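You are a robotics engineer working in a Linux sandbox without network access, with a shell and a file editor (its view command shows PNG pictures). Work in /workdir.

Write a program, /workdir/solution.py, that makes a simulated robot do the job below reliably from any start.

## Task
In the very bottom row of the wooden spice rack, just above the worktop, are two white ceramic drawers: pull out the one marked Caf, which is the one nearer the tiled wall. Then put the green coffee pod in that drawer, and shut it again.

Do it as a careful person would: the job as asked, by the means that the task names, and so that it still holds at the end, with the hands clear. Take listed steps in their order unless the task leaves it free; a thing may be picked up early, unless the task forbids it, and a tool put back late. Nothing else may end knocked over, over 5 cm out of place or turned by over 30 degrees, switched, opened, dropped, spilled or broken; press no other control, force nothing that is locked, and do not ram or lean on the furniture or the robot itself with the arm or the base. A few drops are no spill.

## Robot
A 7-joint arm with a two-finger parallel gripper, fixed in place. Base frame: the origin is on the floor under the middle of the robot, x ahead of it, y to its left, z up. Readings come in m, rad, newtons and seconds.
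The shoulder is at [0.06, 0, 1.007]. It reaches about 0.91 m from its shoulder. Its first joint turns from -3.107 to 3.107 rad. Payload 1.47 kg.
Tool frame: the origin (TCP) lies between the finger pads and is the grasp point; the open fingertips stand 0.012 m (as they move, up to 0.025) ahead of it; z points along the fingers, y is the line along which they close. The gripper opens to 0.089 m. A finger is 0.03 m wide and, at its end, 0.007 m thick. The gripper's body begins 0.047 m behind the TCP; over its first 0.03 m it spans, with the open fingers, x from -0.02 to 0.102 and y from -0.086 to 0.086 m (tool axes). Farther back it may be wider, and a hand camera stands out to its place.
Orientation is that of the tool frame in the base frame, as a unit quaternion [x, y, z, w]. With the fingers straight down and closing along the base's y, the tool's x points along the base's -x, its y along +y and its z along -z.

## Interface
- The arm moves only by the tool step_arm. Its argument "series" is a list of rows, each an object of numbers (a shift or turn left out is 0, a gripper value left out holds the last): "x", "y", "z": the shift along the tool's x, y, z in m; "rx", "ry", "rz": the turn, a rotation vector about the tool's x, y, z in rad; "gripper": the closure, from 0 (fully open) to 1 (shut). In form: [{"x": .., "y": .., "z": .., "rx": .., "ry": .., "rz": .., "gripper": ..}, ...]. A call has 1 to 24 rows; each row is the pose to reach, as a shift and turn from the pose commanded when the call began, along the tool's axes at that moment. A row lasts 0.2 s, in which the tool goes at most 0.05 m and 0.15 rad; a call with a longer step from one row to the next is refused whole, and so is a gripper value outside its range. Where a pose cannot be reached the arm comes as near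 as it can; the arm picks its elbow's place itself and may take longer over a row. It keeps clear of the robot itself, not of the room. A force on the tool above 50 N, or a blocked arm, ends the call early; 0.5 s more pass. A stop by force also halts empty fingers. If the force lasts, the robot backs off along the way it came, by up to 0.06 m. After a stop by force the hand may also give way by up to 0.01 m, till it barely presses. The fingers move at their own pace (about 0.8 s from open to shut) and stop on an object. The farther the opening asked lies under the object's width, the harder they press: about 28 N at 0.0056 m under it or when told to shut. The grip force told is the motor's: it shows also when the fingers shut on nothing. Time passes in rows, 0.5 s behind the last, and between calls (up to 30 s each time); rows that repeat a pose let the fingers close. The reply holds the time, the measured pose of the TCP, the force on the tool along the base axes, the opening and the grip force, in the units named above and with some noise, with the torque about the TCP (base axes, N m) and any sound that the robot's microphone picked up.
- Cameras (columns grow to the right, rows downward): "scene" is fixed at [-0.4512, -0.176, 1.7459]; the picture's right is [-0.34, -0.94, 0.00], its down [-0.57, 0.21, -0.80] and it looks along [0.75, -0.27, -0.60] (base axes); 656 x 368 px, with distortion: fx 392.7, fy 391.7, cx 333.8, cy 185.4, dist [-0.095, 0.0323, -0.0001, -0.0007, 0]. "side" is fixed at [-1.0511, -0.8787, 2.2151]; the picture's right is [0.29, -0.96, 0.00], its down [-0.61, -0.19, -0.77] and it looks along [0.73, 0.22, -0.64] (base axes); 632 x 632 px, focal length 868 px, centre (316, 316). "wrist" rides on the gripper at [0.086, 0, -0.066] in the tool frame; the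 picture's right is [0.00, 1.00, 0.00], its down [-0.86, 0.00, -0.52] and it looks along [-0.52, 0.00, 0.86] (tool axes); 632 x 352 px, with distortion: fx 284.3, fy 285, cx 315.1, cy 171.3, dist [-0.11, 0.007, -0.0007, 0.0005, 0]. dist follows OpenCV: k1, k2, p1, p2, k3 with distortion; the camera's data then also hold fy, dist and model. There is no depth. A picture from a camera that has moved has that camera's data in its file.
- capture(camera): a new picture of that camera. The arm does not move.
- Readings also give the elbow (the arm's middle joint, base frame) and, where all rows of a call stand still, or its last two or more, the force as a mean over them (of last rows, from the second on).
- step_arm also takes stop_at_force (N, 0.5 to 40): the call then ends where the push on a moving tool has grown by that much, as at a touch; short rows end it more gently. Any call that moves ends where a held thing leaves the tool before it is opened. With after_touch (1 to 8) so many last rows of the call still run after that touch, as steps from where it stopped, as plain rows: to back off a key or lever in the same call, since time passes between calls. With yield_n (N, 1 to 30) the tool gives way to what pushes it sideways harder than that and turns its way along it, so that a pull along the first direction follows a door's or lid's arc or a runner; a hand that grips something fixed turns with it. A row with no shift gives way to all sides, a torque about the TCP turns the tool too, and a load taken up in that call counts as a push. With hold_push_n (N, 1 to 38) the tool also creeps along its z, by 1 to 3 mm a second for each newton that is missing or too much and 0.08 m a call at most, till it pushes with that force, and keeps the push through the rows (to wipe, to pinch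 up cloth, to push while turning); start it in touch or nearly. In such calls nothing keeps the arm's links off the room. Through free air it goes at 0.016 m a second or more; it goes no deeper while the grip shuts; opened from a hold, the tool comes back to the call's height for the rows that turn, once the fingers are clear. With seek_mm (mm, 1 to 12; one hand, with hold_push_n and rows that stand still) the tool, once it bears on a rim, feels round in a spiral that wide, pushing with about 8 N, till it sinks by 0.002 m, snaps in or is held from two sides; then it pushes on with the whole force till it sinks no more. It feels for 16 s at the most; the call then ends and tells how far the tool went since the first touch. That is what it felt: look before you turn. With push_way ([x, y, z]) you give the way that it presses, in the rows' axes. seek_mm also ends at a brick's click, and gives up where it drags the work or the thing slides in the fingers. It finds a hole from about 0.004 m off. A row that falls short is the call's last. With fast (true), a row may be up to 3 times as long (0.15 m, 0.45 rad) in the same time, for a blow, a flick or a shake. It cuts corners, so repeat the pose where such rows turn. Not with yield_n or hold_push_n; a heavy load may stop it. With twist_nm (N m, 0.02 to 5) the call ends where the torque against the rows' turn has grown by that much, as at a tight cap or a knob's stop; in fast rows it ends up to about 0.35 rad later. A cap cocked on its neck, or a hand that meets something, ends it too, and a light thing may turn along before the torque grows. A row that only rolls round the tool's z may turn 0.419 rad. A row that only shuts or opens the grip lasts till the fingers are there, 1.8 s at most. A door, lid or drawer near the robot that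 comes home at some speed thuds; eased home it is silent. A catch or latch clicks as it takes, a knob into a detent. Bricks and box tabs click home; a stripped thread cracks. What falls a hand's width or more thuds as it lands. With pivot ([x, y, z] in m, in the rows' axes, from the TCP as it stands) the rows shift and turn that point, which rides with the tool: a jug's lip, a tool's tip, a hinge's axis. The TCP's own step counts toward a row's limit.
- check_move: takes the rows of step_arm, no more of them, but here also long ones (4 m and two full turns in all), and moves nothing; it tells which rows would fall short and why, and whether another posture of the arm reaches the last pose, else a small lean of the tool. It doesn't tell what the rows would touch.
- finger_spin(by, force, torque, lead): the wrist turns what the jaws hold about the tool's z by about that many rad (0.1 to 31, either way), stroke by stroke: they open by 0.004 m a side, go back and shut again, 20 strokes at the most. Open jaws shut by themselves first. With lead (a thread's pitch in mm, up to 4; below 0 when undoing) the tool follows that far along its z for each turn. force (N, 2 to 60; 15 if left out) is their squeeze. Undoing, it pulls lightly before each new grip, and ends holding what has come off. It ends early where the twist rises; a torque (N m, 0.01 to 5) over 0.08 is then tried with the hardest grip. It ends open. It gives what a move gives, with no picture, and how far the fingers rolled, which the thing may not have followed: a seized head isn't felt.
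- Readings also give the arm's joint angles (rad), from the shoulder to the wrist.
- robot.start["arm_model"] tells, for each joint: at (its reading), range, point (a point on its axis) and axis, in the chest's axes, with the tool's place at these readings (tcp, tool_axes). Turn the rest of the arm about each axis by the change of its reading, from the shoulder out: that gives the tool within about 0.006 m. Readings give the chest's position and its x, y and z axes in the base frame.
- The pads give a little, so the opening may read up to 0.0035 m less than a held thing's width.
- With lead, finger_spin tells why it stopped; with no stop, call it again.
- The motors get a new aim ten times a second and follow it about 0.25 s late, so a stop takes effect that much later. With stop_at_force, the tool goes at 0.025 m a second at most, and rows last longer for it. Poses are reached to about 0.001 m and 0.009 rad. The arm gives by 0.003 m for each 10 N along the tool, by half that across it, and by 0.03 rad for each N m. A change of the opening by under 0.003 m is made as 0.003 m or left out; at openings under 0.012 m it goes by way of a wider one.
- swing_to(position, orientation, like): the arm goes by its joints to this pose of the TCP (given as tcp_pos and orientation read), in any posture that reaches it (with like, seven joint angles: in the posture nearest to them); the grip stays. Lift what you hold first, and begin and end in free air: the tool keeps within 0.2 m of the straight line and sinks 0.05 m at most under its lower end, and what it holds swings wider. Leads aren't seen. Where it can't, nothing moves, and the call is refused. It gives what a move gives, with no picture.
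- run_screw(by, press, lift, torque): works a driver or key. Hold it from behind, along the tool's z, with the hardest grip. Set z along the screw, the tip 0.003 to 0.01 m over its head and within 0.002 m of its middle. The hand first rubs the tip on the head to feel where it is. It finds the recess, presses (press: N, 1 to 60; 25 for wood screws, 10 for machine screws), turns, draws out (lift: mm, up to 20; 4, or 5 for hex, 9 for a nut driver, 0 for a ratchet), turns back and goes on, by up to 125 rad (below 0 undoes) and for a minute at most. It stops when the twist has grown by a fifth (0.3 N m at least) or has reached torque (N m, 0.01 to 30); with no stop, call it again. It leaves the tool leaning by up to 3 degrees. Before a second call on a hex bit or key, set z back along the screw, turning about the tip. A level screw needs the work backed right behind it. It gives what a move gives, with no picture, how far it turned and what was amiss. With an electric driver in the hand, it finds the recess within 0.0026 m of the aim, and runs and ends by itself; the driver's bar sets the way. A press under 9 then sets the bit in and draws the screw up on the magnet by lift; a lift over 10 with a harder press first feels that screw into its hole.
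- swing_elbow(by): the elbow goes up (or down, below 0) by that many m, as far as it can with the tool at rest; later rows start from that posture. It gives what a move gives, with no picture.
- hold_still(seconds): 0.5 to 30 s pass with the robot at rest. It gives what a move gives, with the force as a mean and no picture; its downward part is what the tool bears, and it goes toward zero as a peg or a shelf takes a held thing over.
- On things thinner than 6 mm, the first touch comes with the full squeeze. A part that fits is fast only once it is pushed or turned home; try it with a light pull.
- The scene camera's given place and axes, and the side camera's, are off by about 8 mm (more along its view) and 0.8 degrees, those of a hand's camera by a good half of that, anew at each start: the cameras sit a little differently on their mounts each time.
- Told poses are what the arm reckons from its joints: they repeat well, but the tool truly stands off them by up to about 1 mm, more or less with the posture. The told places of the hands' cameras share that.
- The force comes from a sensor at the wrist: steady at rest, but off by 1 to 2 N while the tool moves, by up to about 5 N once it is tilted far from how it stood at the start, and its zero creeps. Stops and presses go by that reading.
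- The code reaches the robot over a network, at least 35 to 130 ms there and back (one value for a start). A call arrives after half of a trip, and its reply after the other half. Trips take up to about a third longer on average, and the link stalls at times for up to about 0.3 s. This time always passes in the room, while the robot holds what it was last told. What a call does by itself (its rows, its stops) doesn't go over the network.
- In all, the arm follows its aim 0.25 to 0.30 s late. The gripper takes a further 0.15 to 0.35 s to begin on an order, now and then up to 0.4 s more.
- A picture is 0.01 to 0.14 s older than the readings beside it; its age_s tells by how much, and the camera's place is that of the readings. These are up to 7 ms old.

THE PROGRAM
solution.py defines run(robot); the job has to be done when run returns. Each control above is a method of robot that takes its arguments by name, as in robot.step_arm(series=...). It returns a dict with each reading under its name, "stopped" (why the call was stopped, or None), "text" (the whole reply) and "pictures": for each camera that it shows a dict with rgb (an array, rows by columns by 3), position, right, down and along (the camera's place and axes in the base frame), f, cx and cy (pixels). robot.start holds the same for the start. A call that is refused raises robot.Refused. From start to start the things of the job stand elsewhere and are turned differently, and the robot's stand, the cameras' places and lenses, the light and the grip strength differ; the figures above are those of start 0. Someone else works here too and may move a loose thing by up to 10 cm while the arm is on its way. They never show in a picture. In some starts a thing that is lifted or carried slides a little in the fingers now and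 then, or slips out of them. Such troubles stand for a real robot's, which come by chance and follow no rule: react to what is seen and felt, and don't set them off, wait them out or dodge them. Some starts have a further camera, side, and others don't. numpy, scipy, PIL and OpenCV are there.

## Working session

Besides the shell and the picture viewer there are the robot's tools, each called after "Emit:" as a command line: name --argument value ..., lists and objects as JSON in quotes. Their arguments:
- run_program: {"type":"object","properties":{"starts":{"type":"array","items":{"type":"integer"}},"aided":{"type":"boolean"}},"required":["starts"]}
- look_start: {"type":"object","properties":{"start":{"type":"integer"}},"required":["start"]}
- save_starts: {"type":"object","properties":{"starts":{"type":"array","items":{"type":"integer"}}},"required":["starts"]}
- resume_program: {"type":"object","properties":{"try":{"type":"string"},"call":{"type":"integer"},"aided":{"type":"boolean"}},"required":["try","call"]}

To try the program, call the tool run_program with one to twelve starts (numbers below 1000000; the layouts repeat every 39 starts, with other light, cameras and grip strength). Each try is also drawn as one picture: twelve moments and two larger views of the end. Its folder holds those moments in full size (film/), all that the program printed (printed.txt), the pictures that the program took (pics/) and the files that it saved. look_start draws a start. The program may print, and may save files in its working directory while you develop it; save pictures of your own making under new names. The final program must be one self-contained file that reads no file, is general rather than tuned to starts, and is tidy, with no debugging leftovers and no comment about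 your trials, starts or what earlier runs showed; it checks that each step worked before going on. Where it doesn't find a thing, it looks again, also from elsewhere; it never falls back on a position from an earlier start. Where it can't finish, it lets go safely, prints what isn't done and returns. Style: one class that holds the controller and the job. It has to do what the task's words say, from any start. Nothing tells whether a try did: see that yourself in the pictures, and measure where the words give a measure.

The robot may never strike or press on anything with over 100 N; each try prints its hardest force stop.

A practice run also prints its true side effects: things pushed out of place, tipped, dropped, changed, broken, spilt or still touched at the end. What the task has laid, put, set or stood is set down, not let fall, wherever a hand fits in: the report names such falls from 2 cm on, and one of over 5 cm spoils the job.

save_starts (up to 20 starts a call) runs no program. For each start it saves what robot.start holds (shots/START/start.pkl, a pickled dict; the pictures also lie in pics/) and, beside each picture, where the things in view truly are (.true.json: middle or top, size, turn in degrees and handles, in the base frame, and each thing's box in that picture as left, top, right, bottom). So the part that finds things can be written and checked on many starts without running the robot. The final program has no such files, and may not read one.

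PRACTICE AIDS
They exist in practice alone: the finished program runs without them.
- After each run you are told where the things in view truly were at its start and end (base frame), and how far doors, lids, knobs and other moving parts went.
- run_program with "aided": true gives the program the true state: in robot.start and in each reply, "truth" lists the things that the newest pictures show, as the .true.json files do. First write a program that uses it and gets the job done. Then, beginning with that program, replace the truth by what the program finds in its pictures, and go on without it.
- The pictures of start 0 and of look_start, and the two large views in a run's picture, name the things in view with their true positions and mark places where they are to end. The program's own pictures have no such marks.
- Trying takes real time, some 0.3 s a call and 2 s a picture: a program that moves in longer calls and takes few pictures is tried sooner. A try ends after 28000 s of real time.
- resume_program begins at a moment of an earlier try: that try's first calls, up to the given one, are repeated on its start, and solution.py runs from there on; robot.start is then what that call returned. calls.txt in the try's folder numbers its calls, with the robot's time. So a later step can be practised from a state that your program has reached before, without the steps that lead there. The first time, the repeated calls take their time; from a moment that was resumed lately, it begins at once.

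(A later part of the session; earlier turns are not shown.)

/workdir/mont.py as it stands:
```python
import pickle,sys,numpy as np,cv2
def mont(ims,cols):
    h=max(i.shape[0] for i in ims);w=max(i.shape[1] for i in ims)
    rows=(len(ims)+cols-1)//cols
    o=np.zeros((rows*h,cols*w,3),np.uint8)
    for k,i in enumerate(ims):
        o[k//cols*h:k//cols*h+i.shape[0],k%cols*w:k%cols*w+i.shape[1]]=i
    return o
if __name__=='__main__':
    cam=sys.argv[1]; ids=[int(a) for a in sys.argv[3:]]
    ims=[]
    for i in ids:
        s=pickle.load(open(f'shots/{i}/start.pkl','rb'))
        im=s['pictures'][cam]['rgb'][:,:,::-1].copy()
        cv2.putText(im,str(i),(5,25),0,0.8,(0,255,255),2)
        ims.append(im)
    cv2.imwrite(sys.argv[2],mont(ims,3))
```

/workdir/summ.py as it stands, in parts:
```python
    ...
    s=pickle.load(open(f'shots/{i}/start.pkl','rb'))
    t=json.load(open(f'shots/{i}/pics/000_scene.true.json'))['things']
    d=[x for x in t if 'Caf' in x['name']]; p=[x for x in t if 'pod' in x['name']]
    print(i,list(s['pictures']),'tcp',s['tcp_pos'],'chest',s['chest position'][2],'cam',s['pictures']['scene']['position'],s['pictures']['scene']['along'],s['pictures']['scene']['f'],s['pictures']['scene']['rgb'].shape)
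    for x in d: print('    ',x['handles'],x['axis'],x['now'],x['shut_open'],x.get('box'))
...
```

View /workdir/viz/a.png

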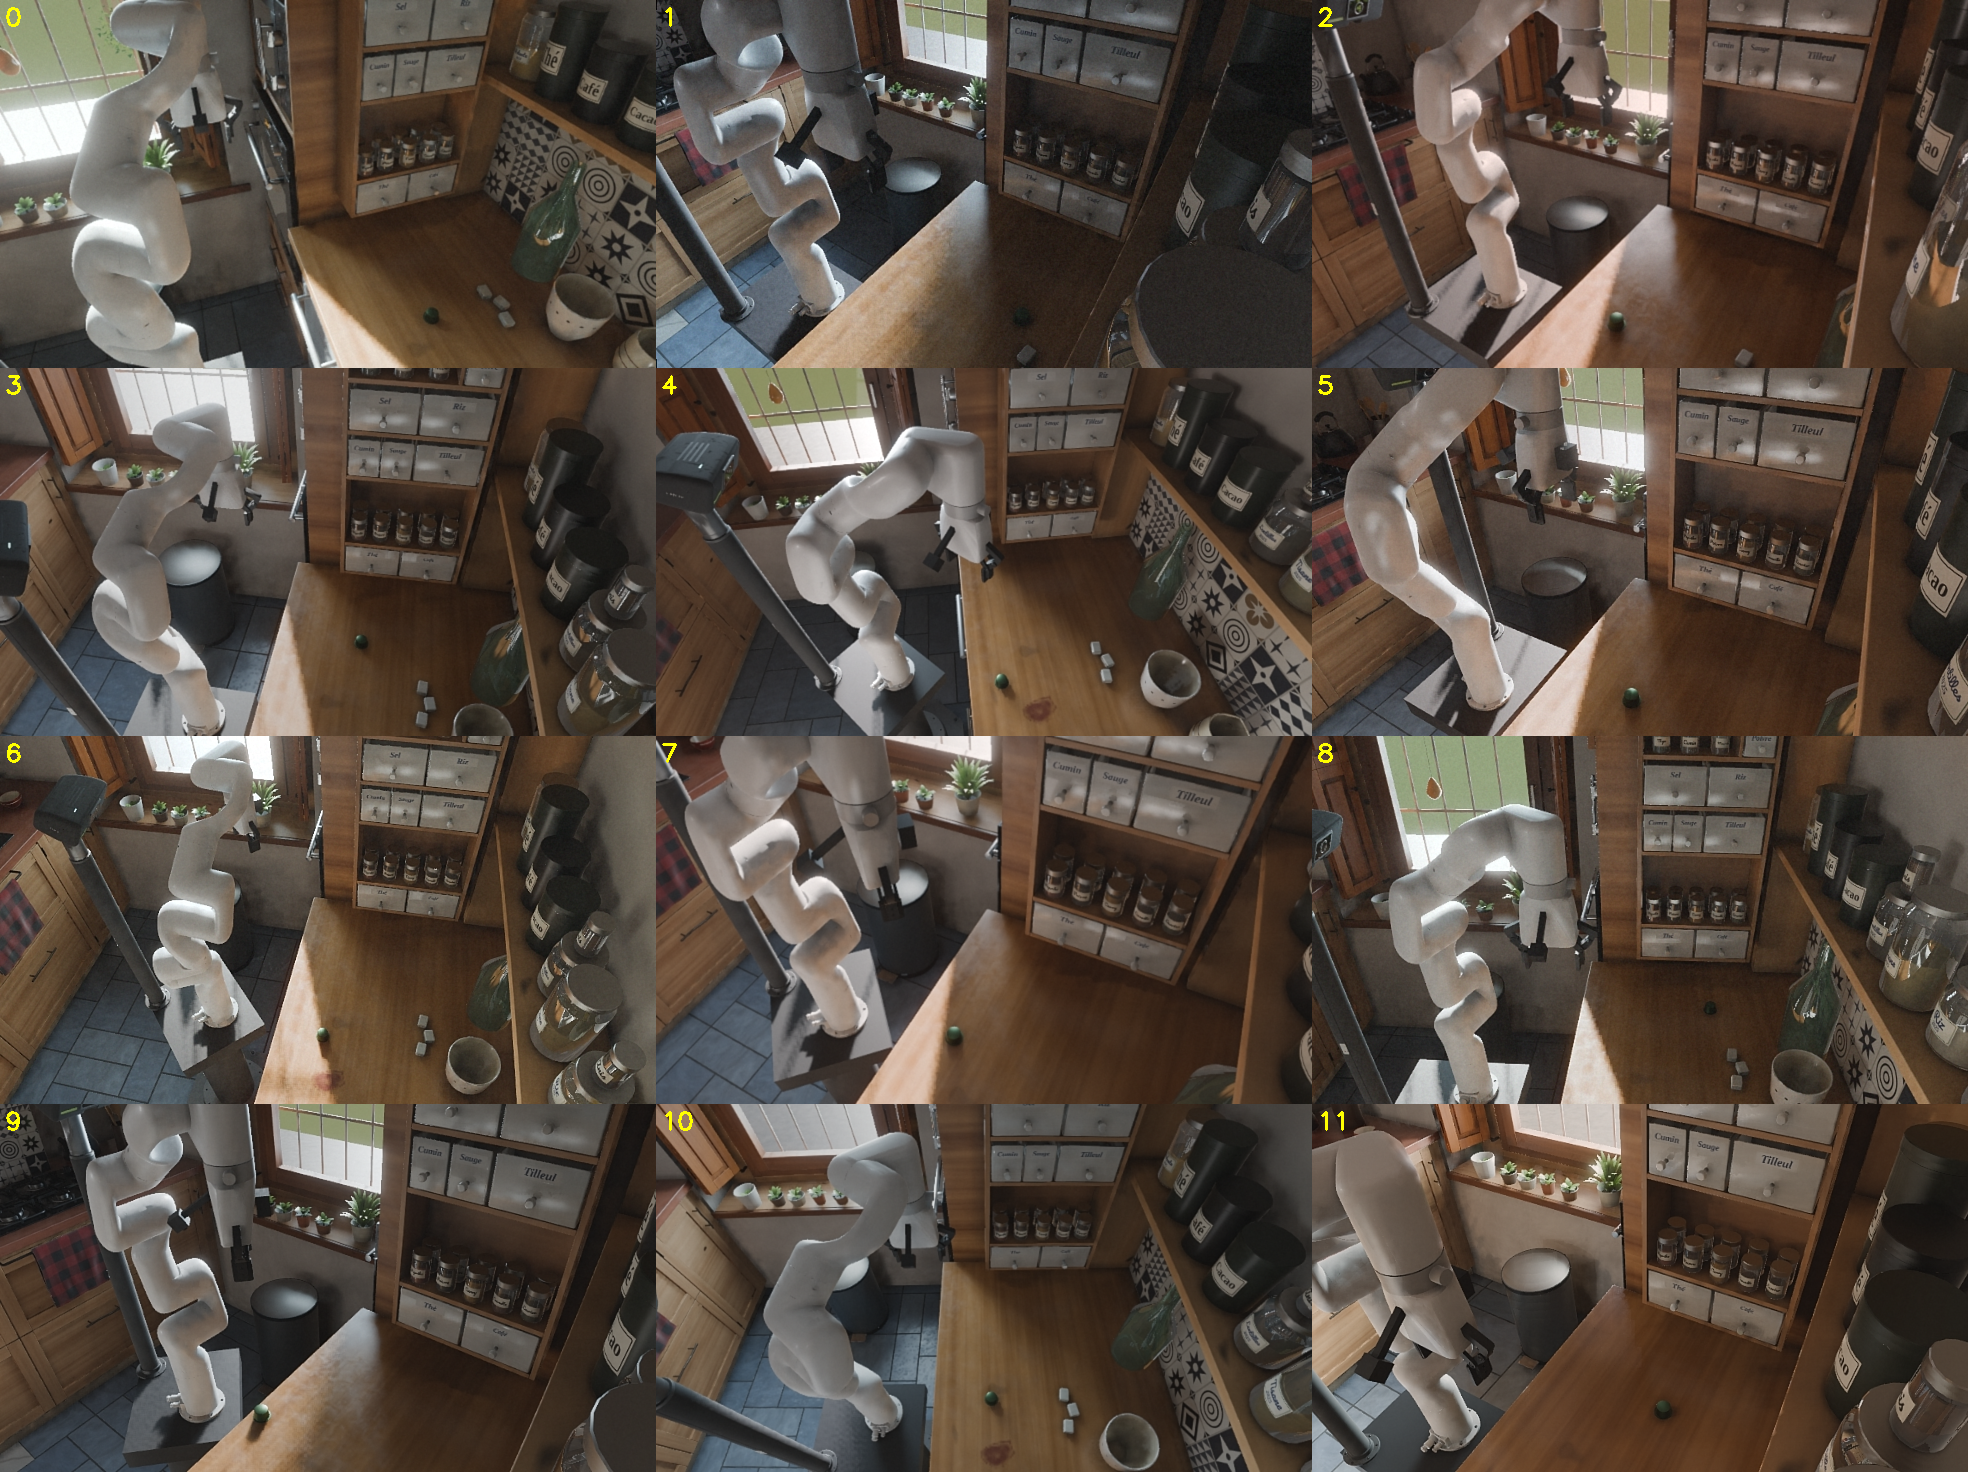

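View /workdir/viz/b.png

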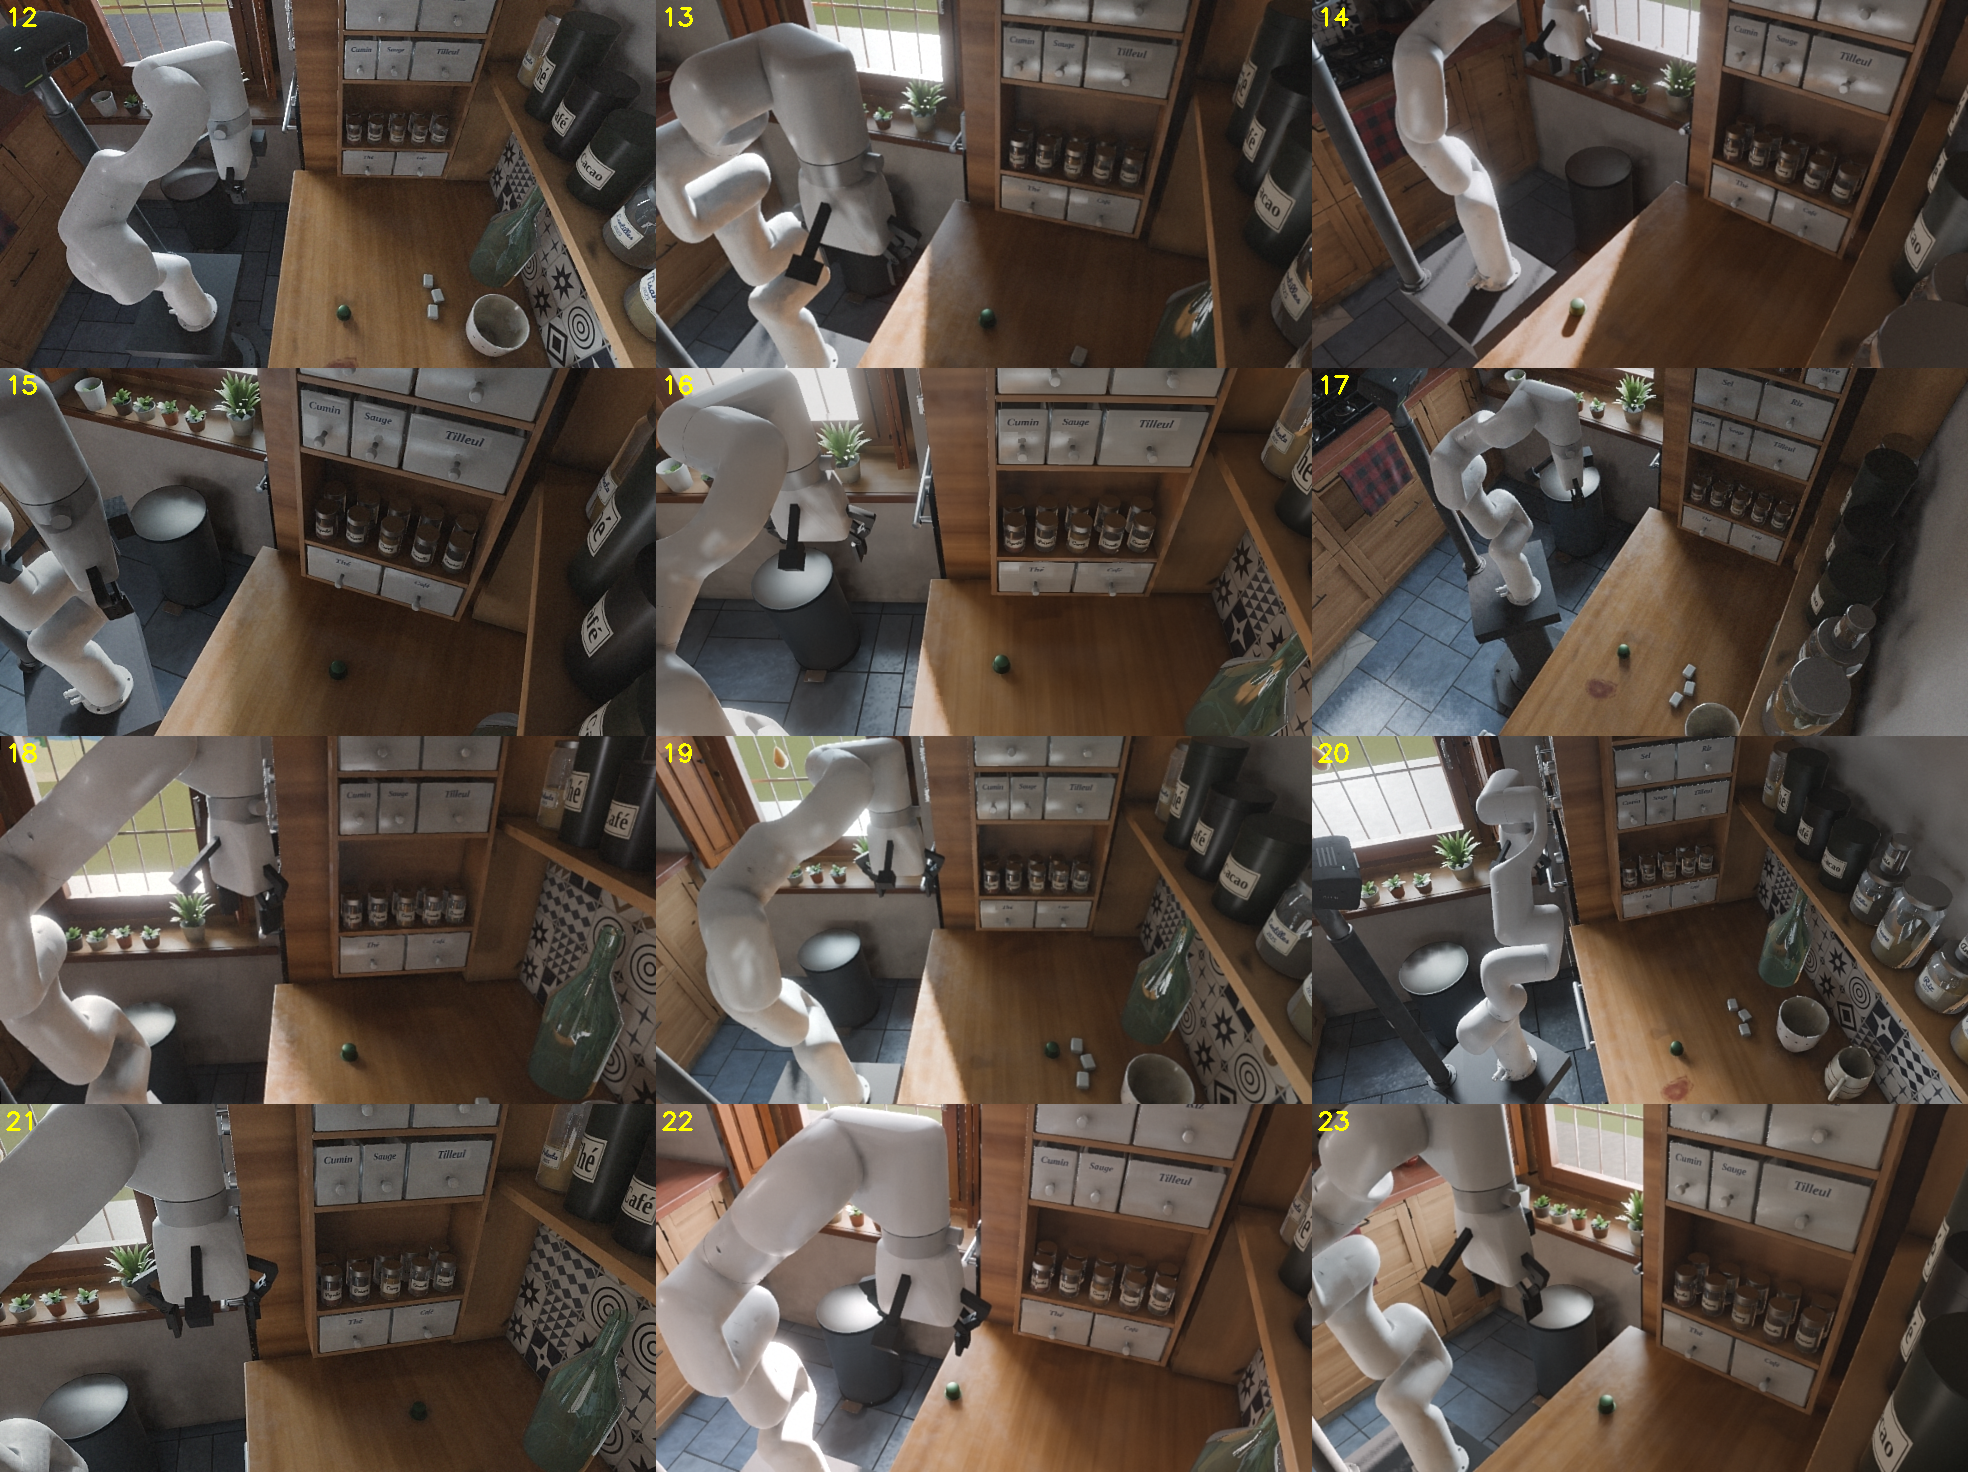

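```bash
cd /workdir; cat > lib.py <<'E'
import pickle,json,glob,numpy as np,cv2
from scipy.spatial.transform import Rotation as Rot
np.set_printoptions(precision=4,suppress=True,linewidth=200)
def load(i):
    s=pickle.load(open(f'shots/{i}/start.pkl','rb'))
    t=json.load(open(f'shots/{i}/pics/000_scene.true.json'))['things']
    d=[x for x in t if 'Caf' in x['name']][0]; p=[x for x in t if 'pod' in x['name']][0]
    a=-np.array(d['axis']); yaw=np.round(np.arctan2(a[1],a[0])/(np.pi/4))*np.pi/4
    R=Rot.from_euler('z',yaw).as_matrix(); o=np.array(d['handles'][0]); o[2]=0
    return s,R,o,np.array(p['centre'])
def proj(c,P):
    P=np.asarray(P,float)-np.array(c['position'])
    z=P@np.array(c['along']); x=P@np.array(c['right'])/z; y=P@np.array(c['down'])/z
    k1,k2,p1,p2,k3=c.get('dist',[0]*5)
    r2=x*x+y*y; g=1+k1*r2+k2*r2**2+k3*r2**3
    xd=x*g+2*p1*x*y+p2*(r2+2*x*x); yd=y*g+p1*(r2+2*y*y)+2*p2*x*y
    bad=(z<0.01)|(r2>2.5)
    u=np.where(bad,-1e4,c['f']*xd+c['cx']); v=np.where(bad,-1e4,c.get('fy',c['f'])*yd+c['cy'])
    return np.stack([u,v],-1)
def ray(c,uv):
    K=np.array([[c['f'],0,c['cx']],[0,c.get('fy',c['f']),c['cy']],[0,0,1.]])
    p=cv2.undistortPointsIter(np.array(uv,float).reshape(-1,1,2),K,np.array(c.get('dist',[0.]*5),float),None,None,(3,50,1e-9)).reshape(-1,2)
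    d=p[:,:1]*np.array(c['right'])+p[:,1:]*np.array(c['down'])+np.array(c['along'])
    d/=np.linalg.norm(d,axis=1,keepdims=True)
    return d.reshape(np.shape(uv)[:-1]+(3,))
def rect(c,o,a,b,ua,vb):
    U,V=np.meshgrid(ua,vb); P=o+U[...,None]*a+V[...,None]*b
    m=proj(c,P).astype(np.float32)
    return cv2.remap(c['rgb'],m[...,0],m[...,1],cv2.INTER_CUBIC)
def grid(im,ua,vb,step):
    im=im.copy()
    for u in np.arange(np.ceil(min(ua)/step),max(ua)/step)*step:
        k=int(np.argmin(abs(ua-u))); im[:,k]=im[:,k]*0.6+np.array([0,100,100]); cv2.putText(im,f'{u:.2f}',(k+2,12),0,0.35,(0,255,255),1)
    for v in np.arange(np.ceil(min(vb)/step),max(vb)/step)*step:
        k=int(np.argmin(abs(vb-v))); im[k]=im[k]*0.6+np.array([0,100,100]); cv2.putText(im,f'{v:.2f}',(2,k-2),0,0.35,(0,255,255),1)
    return im
def gam(im,g=0.6): return (255*(im/255.)**g).astype(np.uint8)
E
cat > t1.py <<'E'
from lib import *
from mont import mont
tops=[];fr=[]
ua=np.arange(0.9,-0.45,-0.002); vb=np.arange(0.3,-0.9,-0.002)
uf=np.arange(0.5,-0.35,-0.00125); vf=np.arange(1.8,0.85,-0.00125)
for i in range(30):
    s,R,o,p=load(i)
    print(i,'robot',(R.T@(-o))[:2],'yaw',np.degrees(-np.arctan2(R[1,0],R[0,0])),'sh',(R.T@([0.06,0,0]-o))[:2],'tcp',R.T@(s['tcp_pos']-o),'pod',(R.T@(p-o))[:2],s['orientation'],s['joint angles'])
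    for c in ['scene','side']:
        c=s['pictures'][c]
        t=rect(c,o+[0,0,0.92],R[:,1],R[:,0],ua,vb).astype(float); t[t.sum(2)==0]=np.nan; tops.append(t)
        t=rect(c,o+0.024*R[:,0],R[:,1],np.array([0,0,1.]),uf,vf).astype(float); t[t.sum(2)==0]=np.nan; fr.append(t)
T=np.nan_to_num(np.nanmedian(tops,0)); F=np.nan_to_num(np.nanmedian(fr,0))
cv2.imwrite('viz/a.png',mont([grid(gam(T)[...,::-1],ua,vb,0.1),grid(gam(F)[...,::-1],uf,vf,0.1)],2))
E
python3 t1.py 2>&1 | grep -v Warn
```

```text
  T=np.nan_to_num(np.nanmedian(tops,0)); F=np.nan_to_num(np.nanmedian(fr,0))
```

View /workdir/viz/a.png

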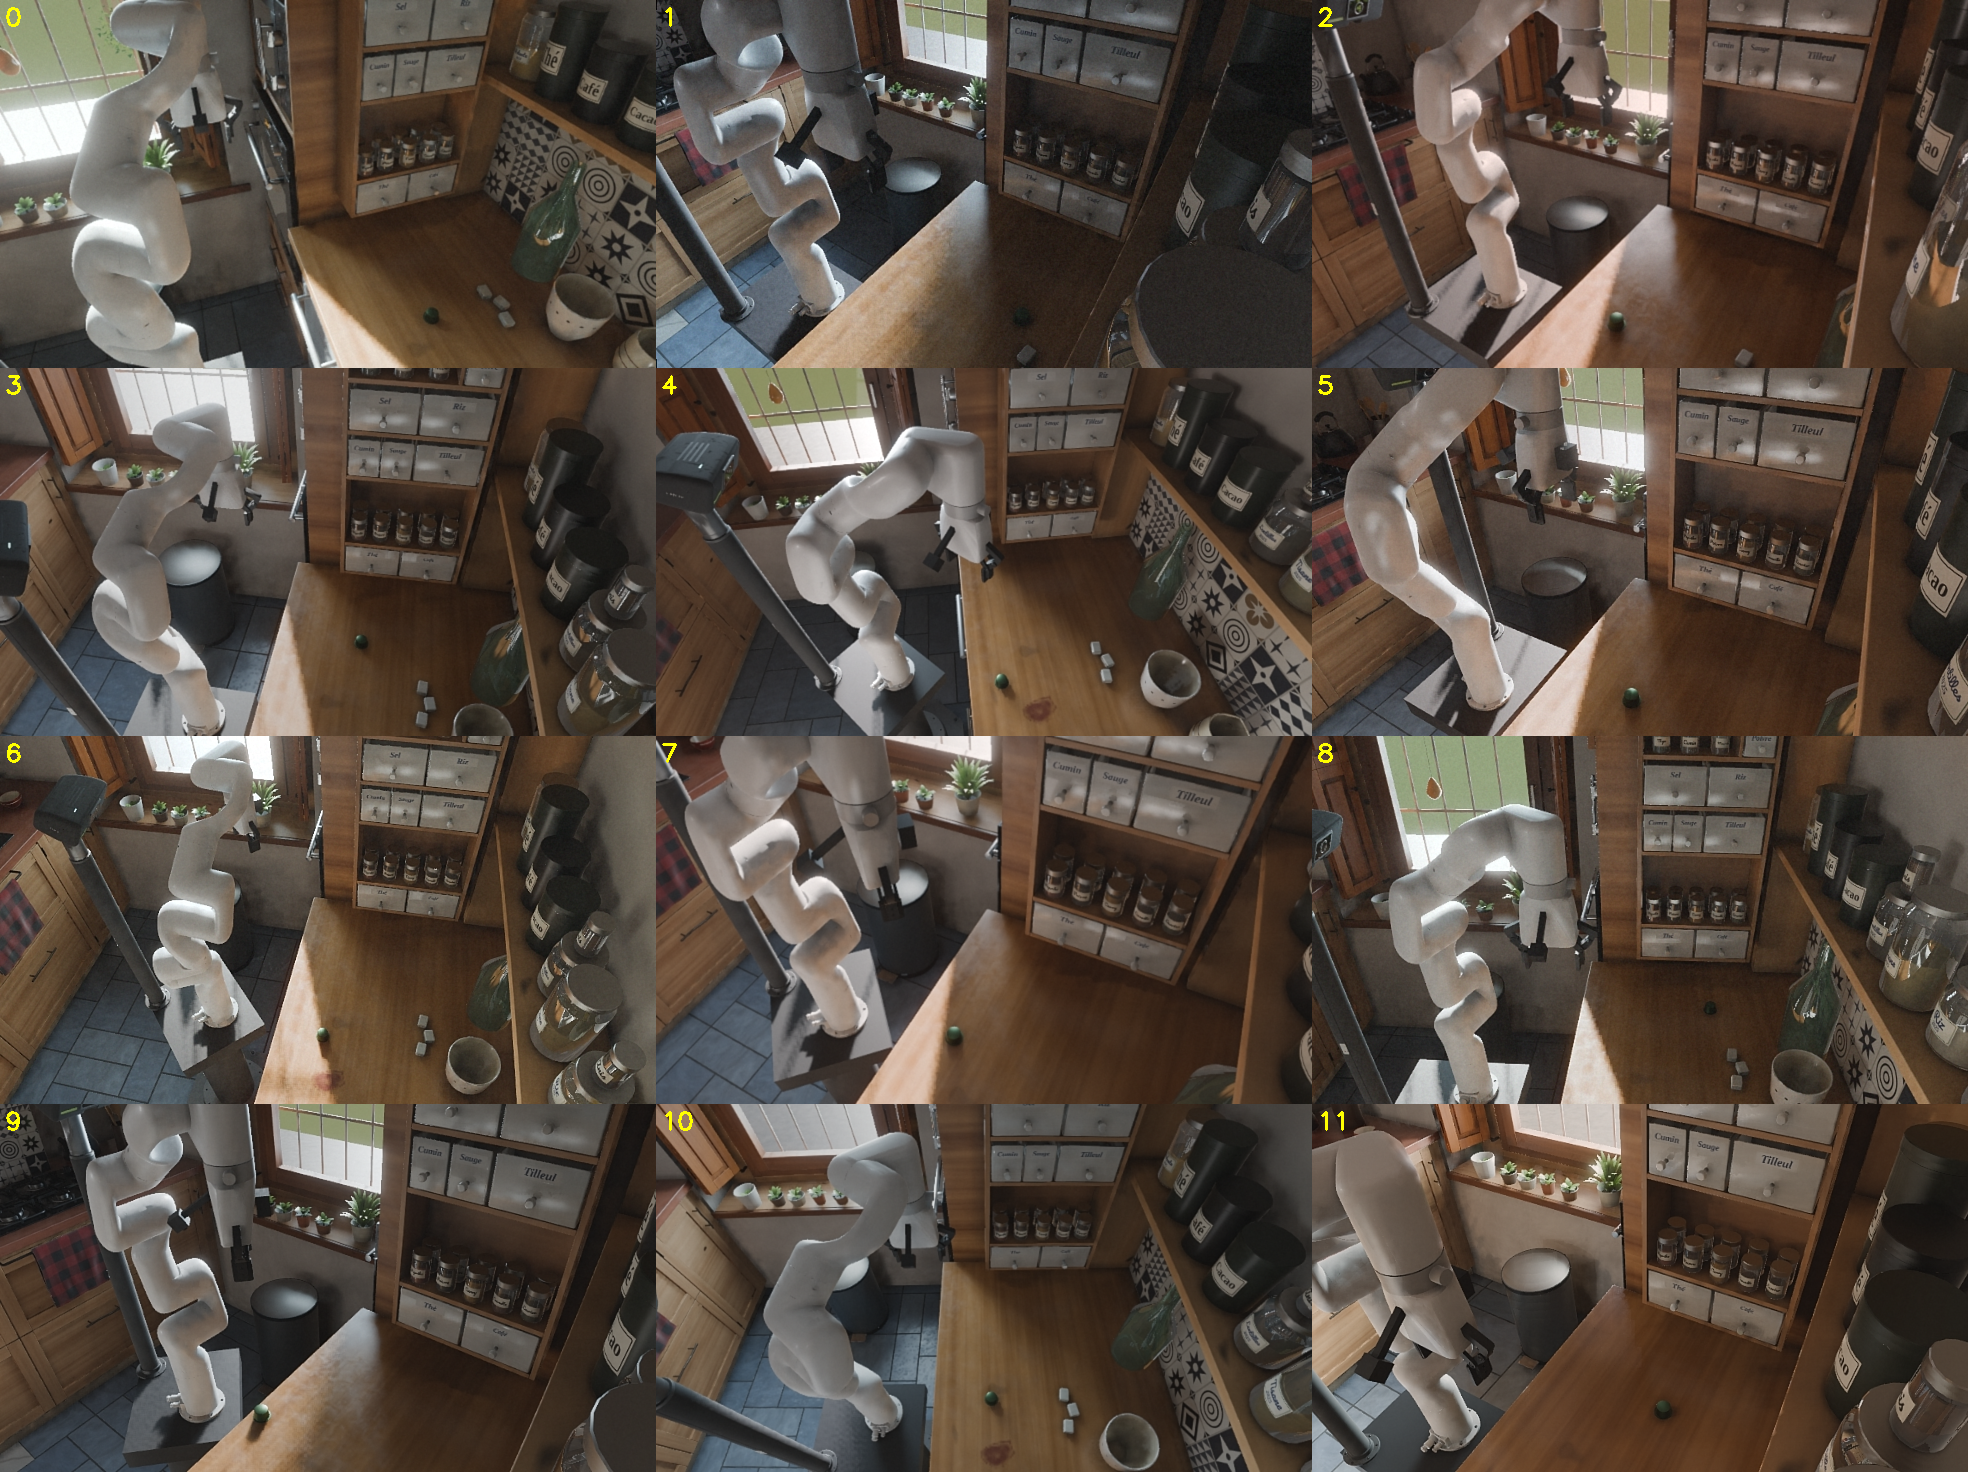

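```bash
cd /workdir; free -m; cat /sys/fs/cgroup/memory.max; cat > t1.py <<'E'
from lib import *
from mont import mont
ua=np.arange(0.9,-0.45,-0.002); vb=np.arange(0.3,-0.9,-0.002)
uf=np.arange(0.5,-0.35,-0.00125); vf=np.arange(1.8,0.85,-0.00125)
T=0;Tn=1e-6;F=0;Fn=1e-6
for i in range(30):
    s,R,o,p=load(i)
    print(i,'robot',(R.T@(-o))[:2],'yaw',np.degrees(-np.arctan2(R[1,0],R[0,0])).round(),'tcp',(R.T@(s['tcp_pos']-o)).round(2),'pod',(R.T@(p-o))[:2].round(2),np.round(s['orientation'],2),np.round(s['joint angles'],1))
    for c in ['scene','side']:
        c=s['pictures'][c]
        t=rect(c,o+[0,0,0.92],R[:,1],R[:,0],ua,vb).astype(np.float32); T=T+t; Tn=Tn+(t.sum(2,keepdims=True)>0)
        t=rect(c,o+0.024*R[:,0],R[:,1],np.array([0,0,1.]),uf,vf).astype(np.float32); F=F+t; Fn=Fn+(t.sum(2,keepdims=True)>0)
cv2.imwrite('viz/map.png',mont([grid(gam(T/Tn)[...,::-1],ua,vb,0.1),grid(gam(F/Fn)[...,::-1],uf,vf,0.1)],2))
E
python3 t1.py; ls -la viz
```

```text
               total        used        free      shared  buff/cache   available
Mem:            3984         243        3831          13          67        3741
Swap:              0           0           0
0 robot [-0.272  0.75 ] yaw -0.0 tcp [0.01 0.59 1.35] pod [-0.28  0.16] [0. 1. 0. 0.] [-0.5 -0.2 -0.1  1.  -0.   2.3  2.5]
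1 robot [-0.422  0.6  ] yaw -0.0 tcp [-0.37  0.28  1.32] pod [-0.22  0.04] [0. 1. 0. 0.] [-1.6 -0.2  0.   1.1  0.   2.2  1.5]
2 robot [-0.322  0.7  ] yaw -0.0 tcp [-0.18  0.41  1.32] pod [-0.33  0.26] [0. 1. 0. 0.] [-1.2 -0.2 -0.1  1.2 -0.   2.2  1.9]
3 robot [-0.422  0.6  ] yaw -0.0 tcp [-0.12  0.5   1.32] pod [-0.15  0.16] [0. 1. 0. 0.] [-0.7 -0.3  0.2  1.3  0.1  2.2  2.7]
4 robot [-0.3217  0.6993] yaw -45.0 tcp [-0.34  0.38  1.32] pod [-0.43  0.32] [-0.  1.  0. -0.] [-1.  -0.3 -0.   1.2 -0.   2.2  2.1]
5 robot [-0.272  0.7  ] yaw -90.0 tcp [-0.18  0.39  1.32] pod [-0.24  0.22] [ 0.  1. -0. -0.] [ 1.4 -0.4 -0.5  1.3 -0.3  2.3 -2.4]
6 robot [-0.3217  0.6993] yaw -45.0 tcp [-0.04  0.55  1.32] pod [-0.4   0.27] [0. 1. 0. 0.] [ 1.2 -0.4 -0.5  1.3 -0.2  2.2 -2.5]
7 robot [-0.2722  0.6993] yaw -45.0 tcp [-0.25  0.38  1.34] pod [-0.23  0.3 ] [0. 1. 0. 0.] [-0.9 -0.2  0.   1.1  0.   2.3  2.3]
8 robot [-0.322  0.7  ] yaw -0.0 tcp [-0.41  0.39  1.32] pod [-0.09  0.03] [0. 1. 0. 0.] [-2.  -0.1 -0.1  1.  -0.   2.2  1.1]
9 robot [-0.3217  0.6993] yaw -45.0 tcp [-0.3   0.38  1.32] pod [-0.31  0.38] [-0.  1. -0.  0.] [-0.9 -0.3  0.   1.2  0.   2.2  2.3]
10 robot [-0.422  0.6  ] yaw -0.0 tcp [-0.17  0.4   1.32] pod [-0.38  0.24] [0. 1. 0. 0.] [-0.5 -0.3 -0.2  1.2 -0.1  2.2  2.4]
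11 robot [-0.422  0.6  ] yaw -0.0 tcp [-0.46  0.28  1.32] pod [-0.17  0.1 ] [ 0.  1.  0. -0.] [-1.8 -0.1 -0.1  1.  -0.   2.2  1.3]
12 robot [-0.322  0.75 ] yaw -90.0 tcp [-0.27  0.43  1.32] pod [-0.38  0.23] [ 0.  1.  0. -0.] [ 1.5 -0.5 -0.6  1.2 -0.4  2.3 -2.4]
13 robot [-0.422  0.6  ] yaw -0.0 tcp [-0.45  0.28  1.32] pod [-0.22  0.19] [0. 1. 0. 0.] [-1.8 -0.1 -0.1  1.1 -0.   2.2  1.3]
14 robot [-0.372  0.7  ] yaw -0.0 tcp [-0.1   0.53  1.32] pod [-0.35  0.34] [0. 1. 0. 0.] [-0.5 -0.3 -0.1  1.2 -0.   2.2  2.5]
15 robot [-0.3217  0.6993] yaw -45.0 tcp [-0.28  0.38  1.34] pod [-0.12  0.12] [0. 1. 0. 0.] [-0.9 -0.2  0.1  1.1  0.   2.3  2.3]
16 robot [-0.422  0.6  ] yaw -0.0 tcp [-0.12  0.49  1.32] pod [-0.09  0.23] [ 0.  1. -0.  0.] [-0.6 -0.3  0.1  1.3  0.1  2.2  2.7]
17 robot [-0.3224  0.7495] yaw -45.0 tcp [-0.22  0.45  1.32] pod [-0.4   0.22] [ 0.  1.  0. -0.] [-0.6 -0.3  0.   1.3  0.   2.2  2.6]
18 robot [-0.3217  0.6993] yaw -45.0 tcp [-0.22  0.39  1.32] pod [-0.13  0.23] [-0.  1.  0.  0.] [-0.6 -0.3 -0.   1.3  0.   2.2  2.6]
19 robot [-0.422  0.6  ] yaw -0.0 tcp [-0.19  0.37  1.32] pod [-0.32  0.05] [ 0.  1. -0.  0.] [-0.9 -0.3 -0.   1.2 -0.   2.2  2.2]
20 robot [-0.2722  0.6993] yaw -45.0 tcp [-0.03  0.49  1.32] pod [-0.41  0.2 ] [0. 1. 0. 0.] [ 1.5 -0.5 -0.6  1.2 -0.4  2.3 -2.5]
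21 robot [-0.322  0.7  ] yaw -0.0 tcp [-0.2   0.41  1.32] pod [-0.09  0.04] [ 0.  1. -0.  0.] [-1.3 -0.2 -0.   1.2 -0.   2.2  1.8]
22 robot [-0.422  0.6  ] yaw -0.0 tcp [-0.33  0.29  1.34] pod [-0.11  0.35] [0. 1. 0. 0.] [-1.1 -0.1 -0.3  0.9 -0.   2.3  1.7]
23 robot [-0.422  0.6  ] yaw -0.0 tcp [-0.28  0.31  1.32] pod [-0.11  0.29] [0. 1. 0. 0.] [-1.2 -0.2 -0.1  1.2 -0.   2.2  1.9]
24 robot [-0.4221  0.6993] yaw -135.0 tcp [-0.6   0.43  1.23] pod [-0.43  0.34] [-0.  1.  0.  0.] [ 1.  -0.6 -0.4  1.7 -0.2  2.  -2.6]
25 robot [-0.3719  0.7   ] yaw -45.0 tcp [0.   0.56 1.32] pod [-0.1   0.19] [0. 1. 0. 0.] [ 0.5 -0.1  0.   1.   0.   2.2 -2.6]
26 robot [-0.3217  0.6993] yaw -45.0 tcp [-0.08  0.49  1.32] pod [-0.5   0.22] [ 0.  1. -0.  0.] [ 1.4 -0.5 -0.6  1.2 -0.4  2.3 -2.5]
27 robot [-0.3217  0.6993] yaw -45.0 tcp [-0.32  0.38  1.32] pod [-0.23  0.16] [-0.  1.  0.  0.] [-0.9 -0.3 -0.   1.2 -0.   2.2  2.2]
28 robot [-0.422  0.6  ] yaw -0.0 tcp [-0.35  0.29  1.32] pod [-0.3   0.24] [ 0.  1. -0.  0.] [-1.4 -0.2 -0.1  1.1 -0.   2.2  1.6]
29 robot [-0.422  0.6  ] yaw -0.0 tcp [-0.33  0.29  1.32] pod [-0.06  0.  ] [ 0.  1.  0. -0.] [-1.3 -0.2 -0.1  1.1 -0.   2.2  1.7]
total 12348
drwxr-xr-x 2 agent agent    4096 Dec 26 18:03 .
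drwxr-xr-x 6 agent agent    4096 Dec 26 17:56 ..
-rw-r--r-- 1 agent agent 4600348 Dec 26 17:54 a.png
-rw-r--r-- 1 agent agent 4561258 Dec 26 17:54 b.png
-rw-r--r-- 1 agent agent 2381065 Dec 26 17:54 c.png
-rw-r--r-- 1 agent agent 1085066 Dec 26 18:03 map.pngcat: /sys/fs/cgroup/memory.max: No such file or directory
```

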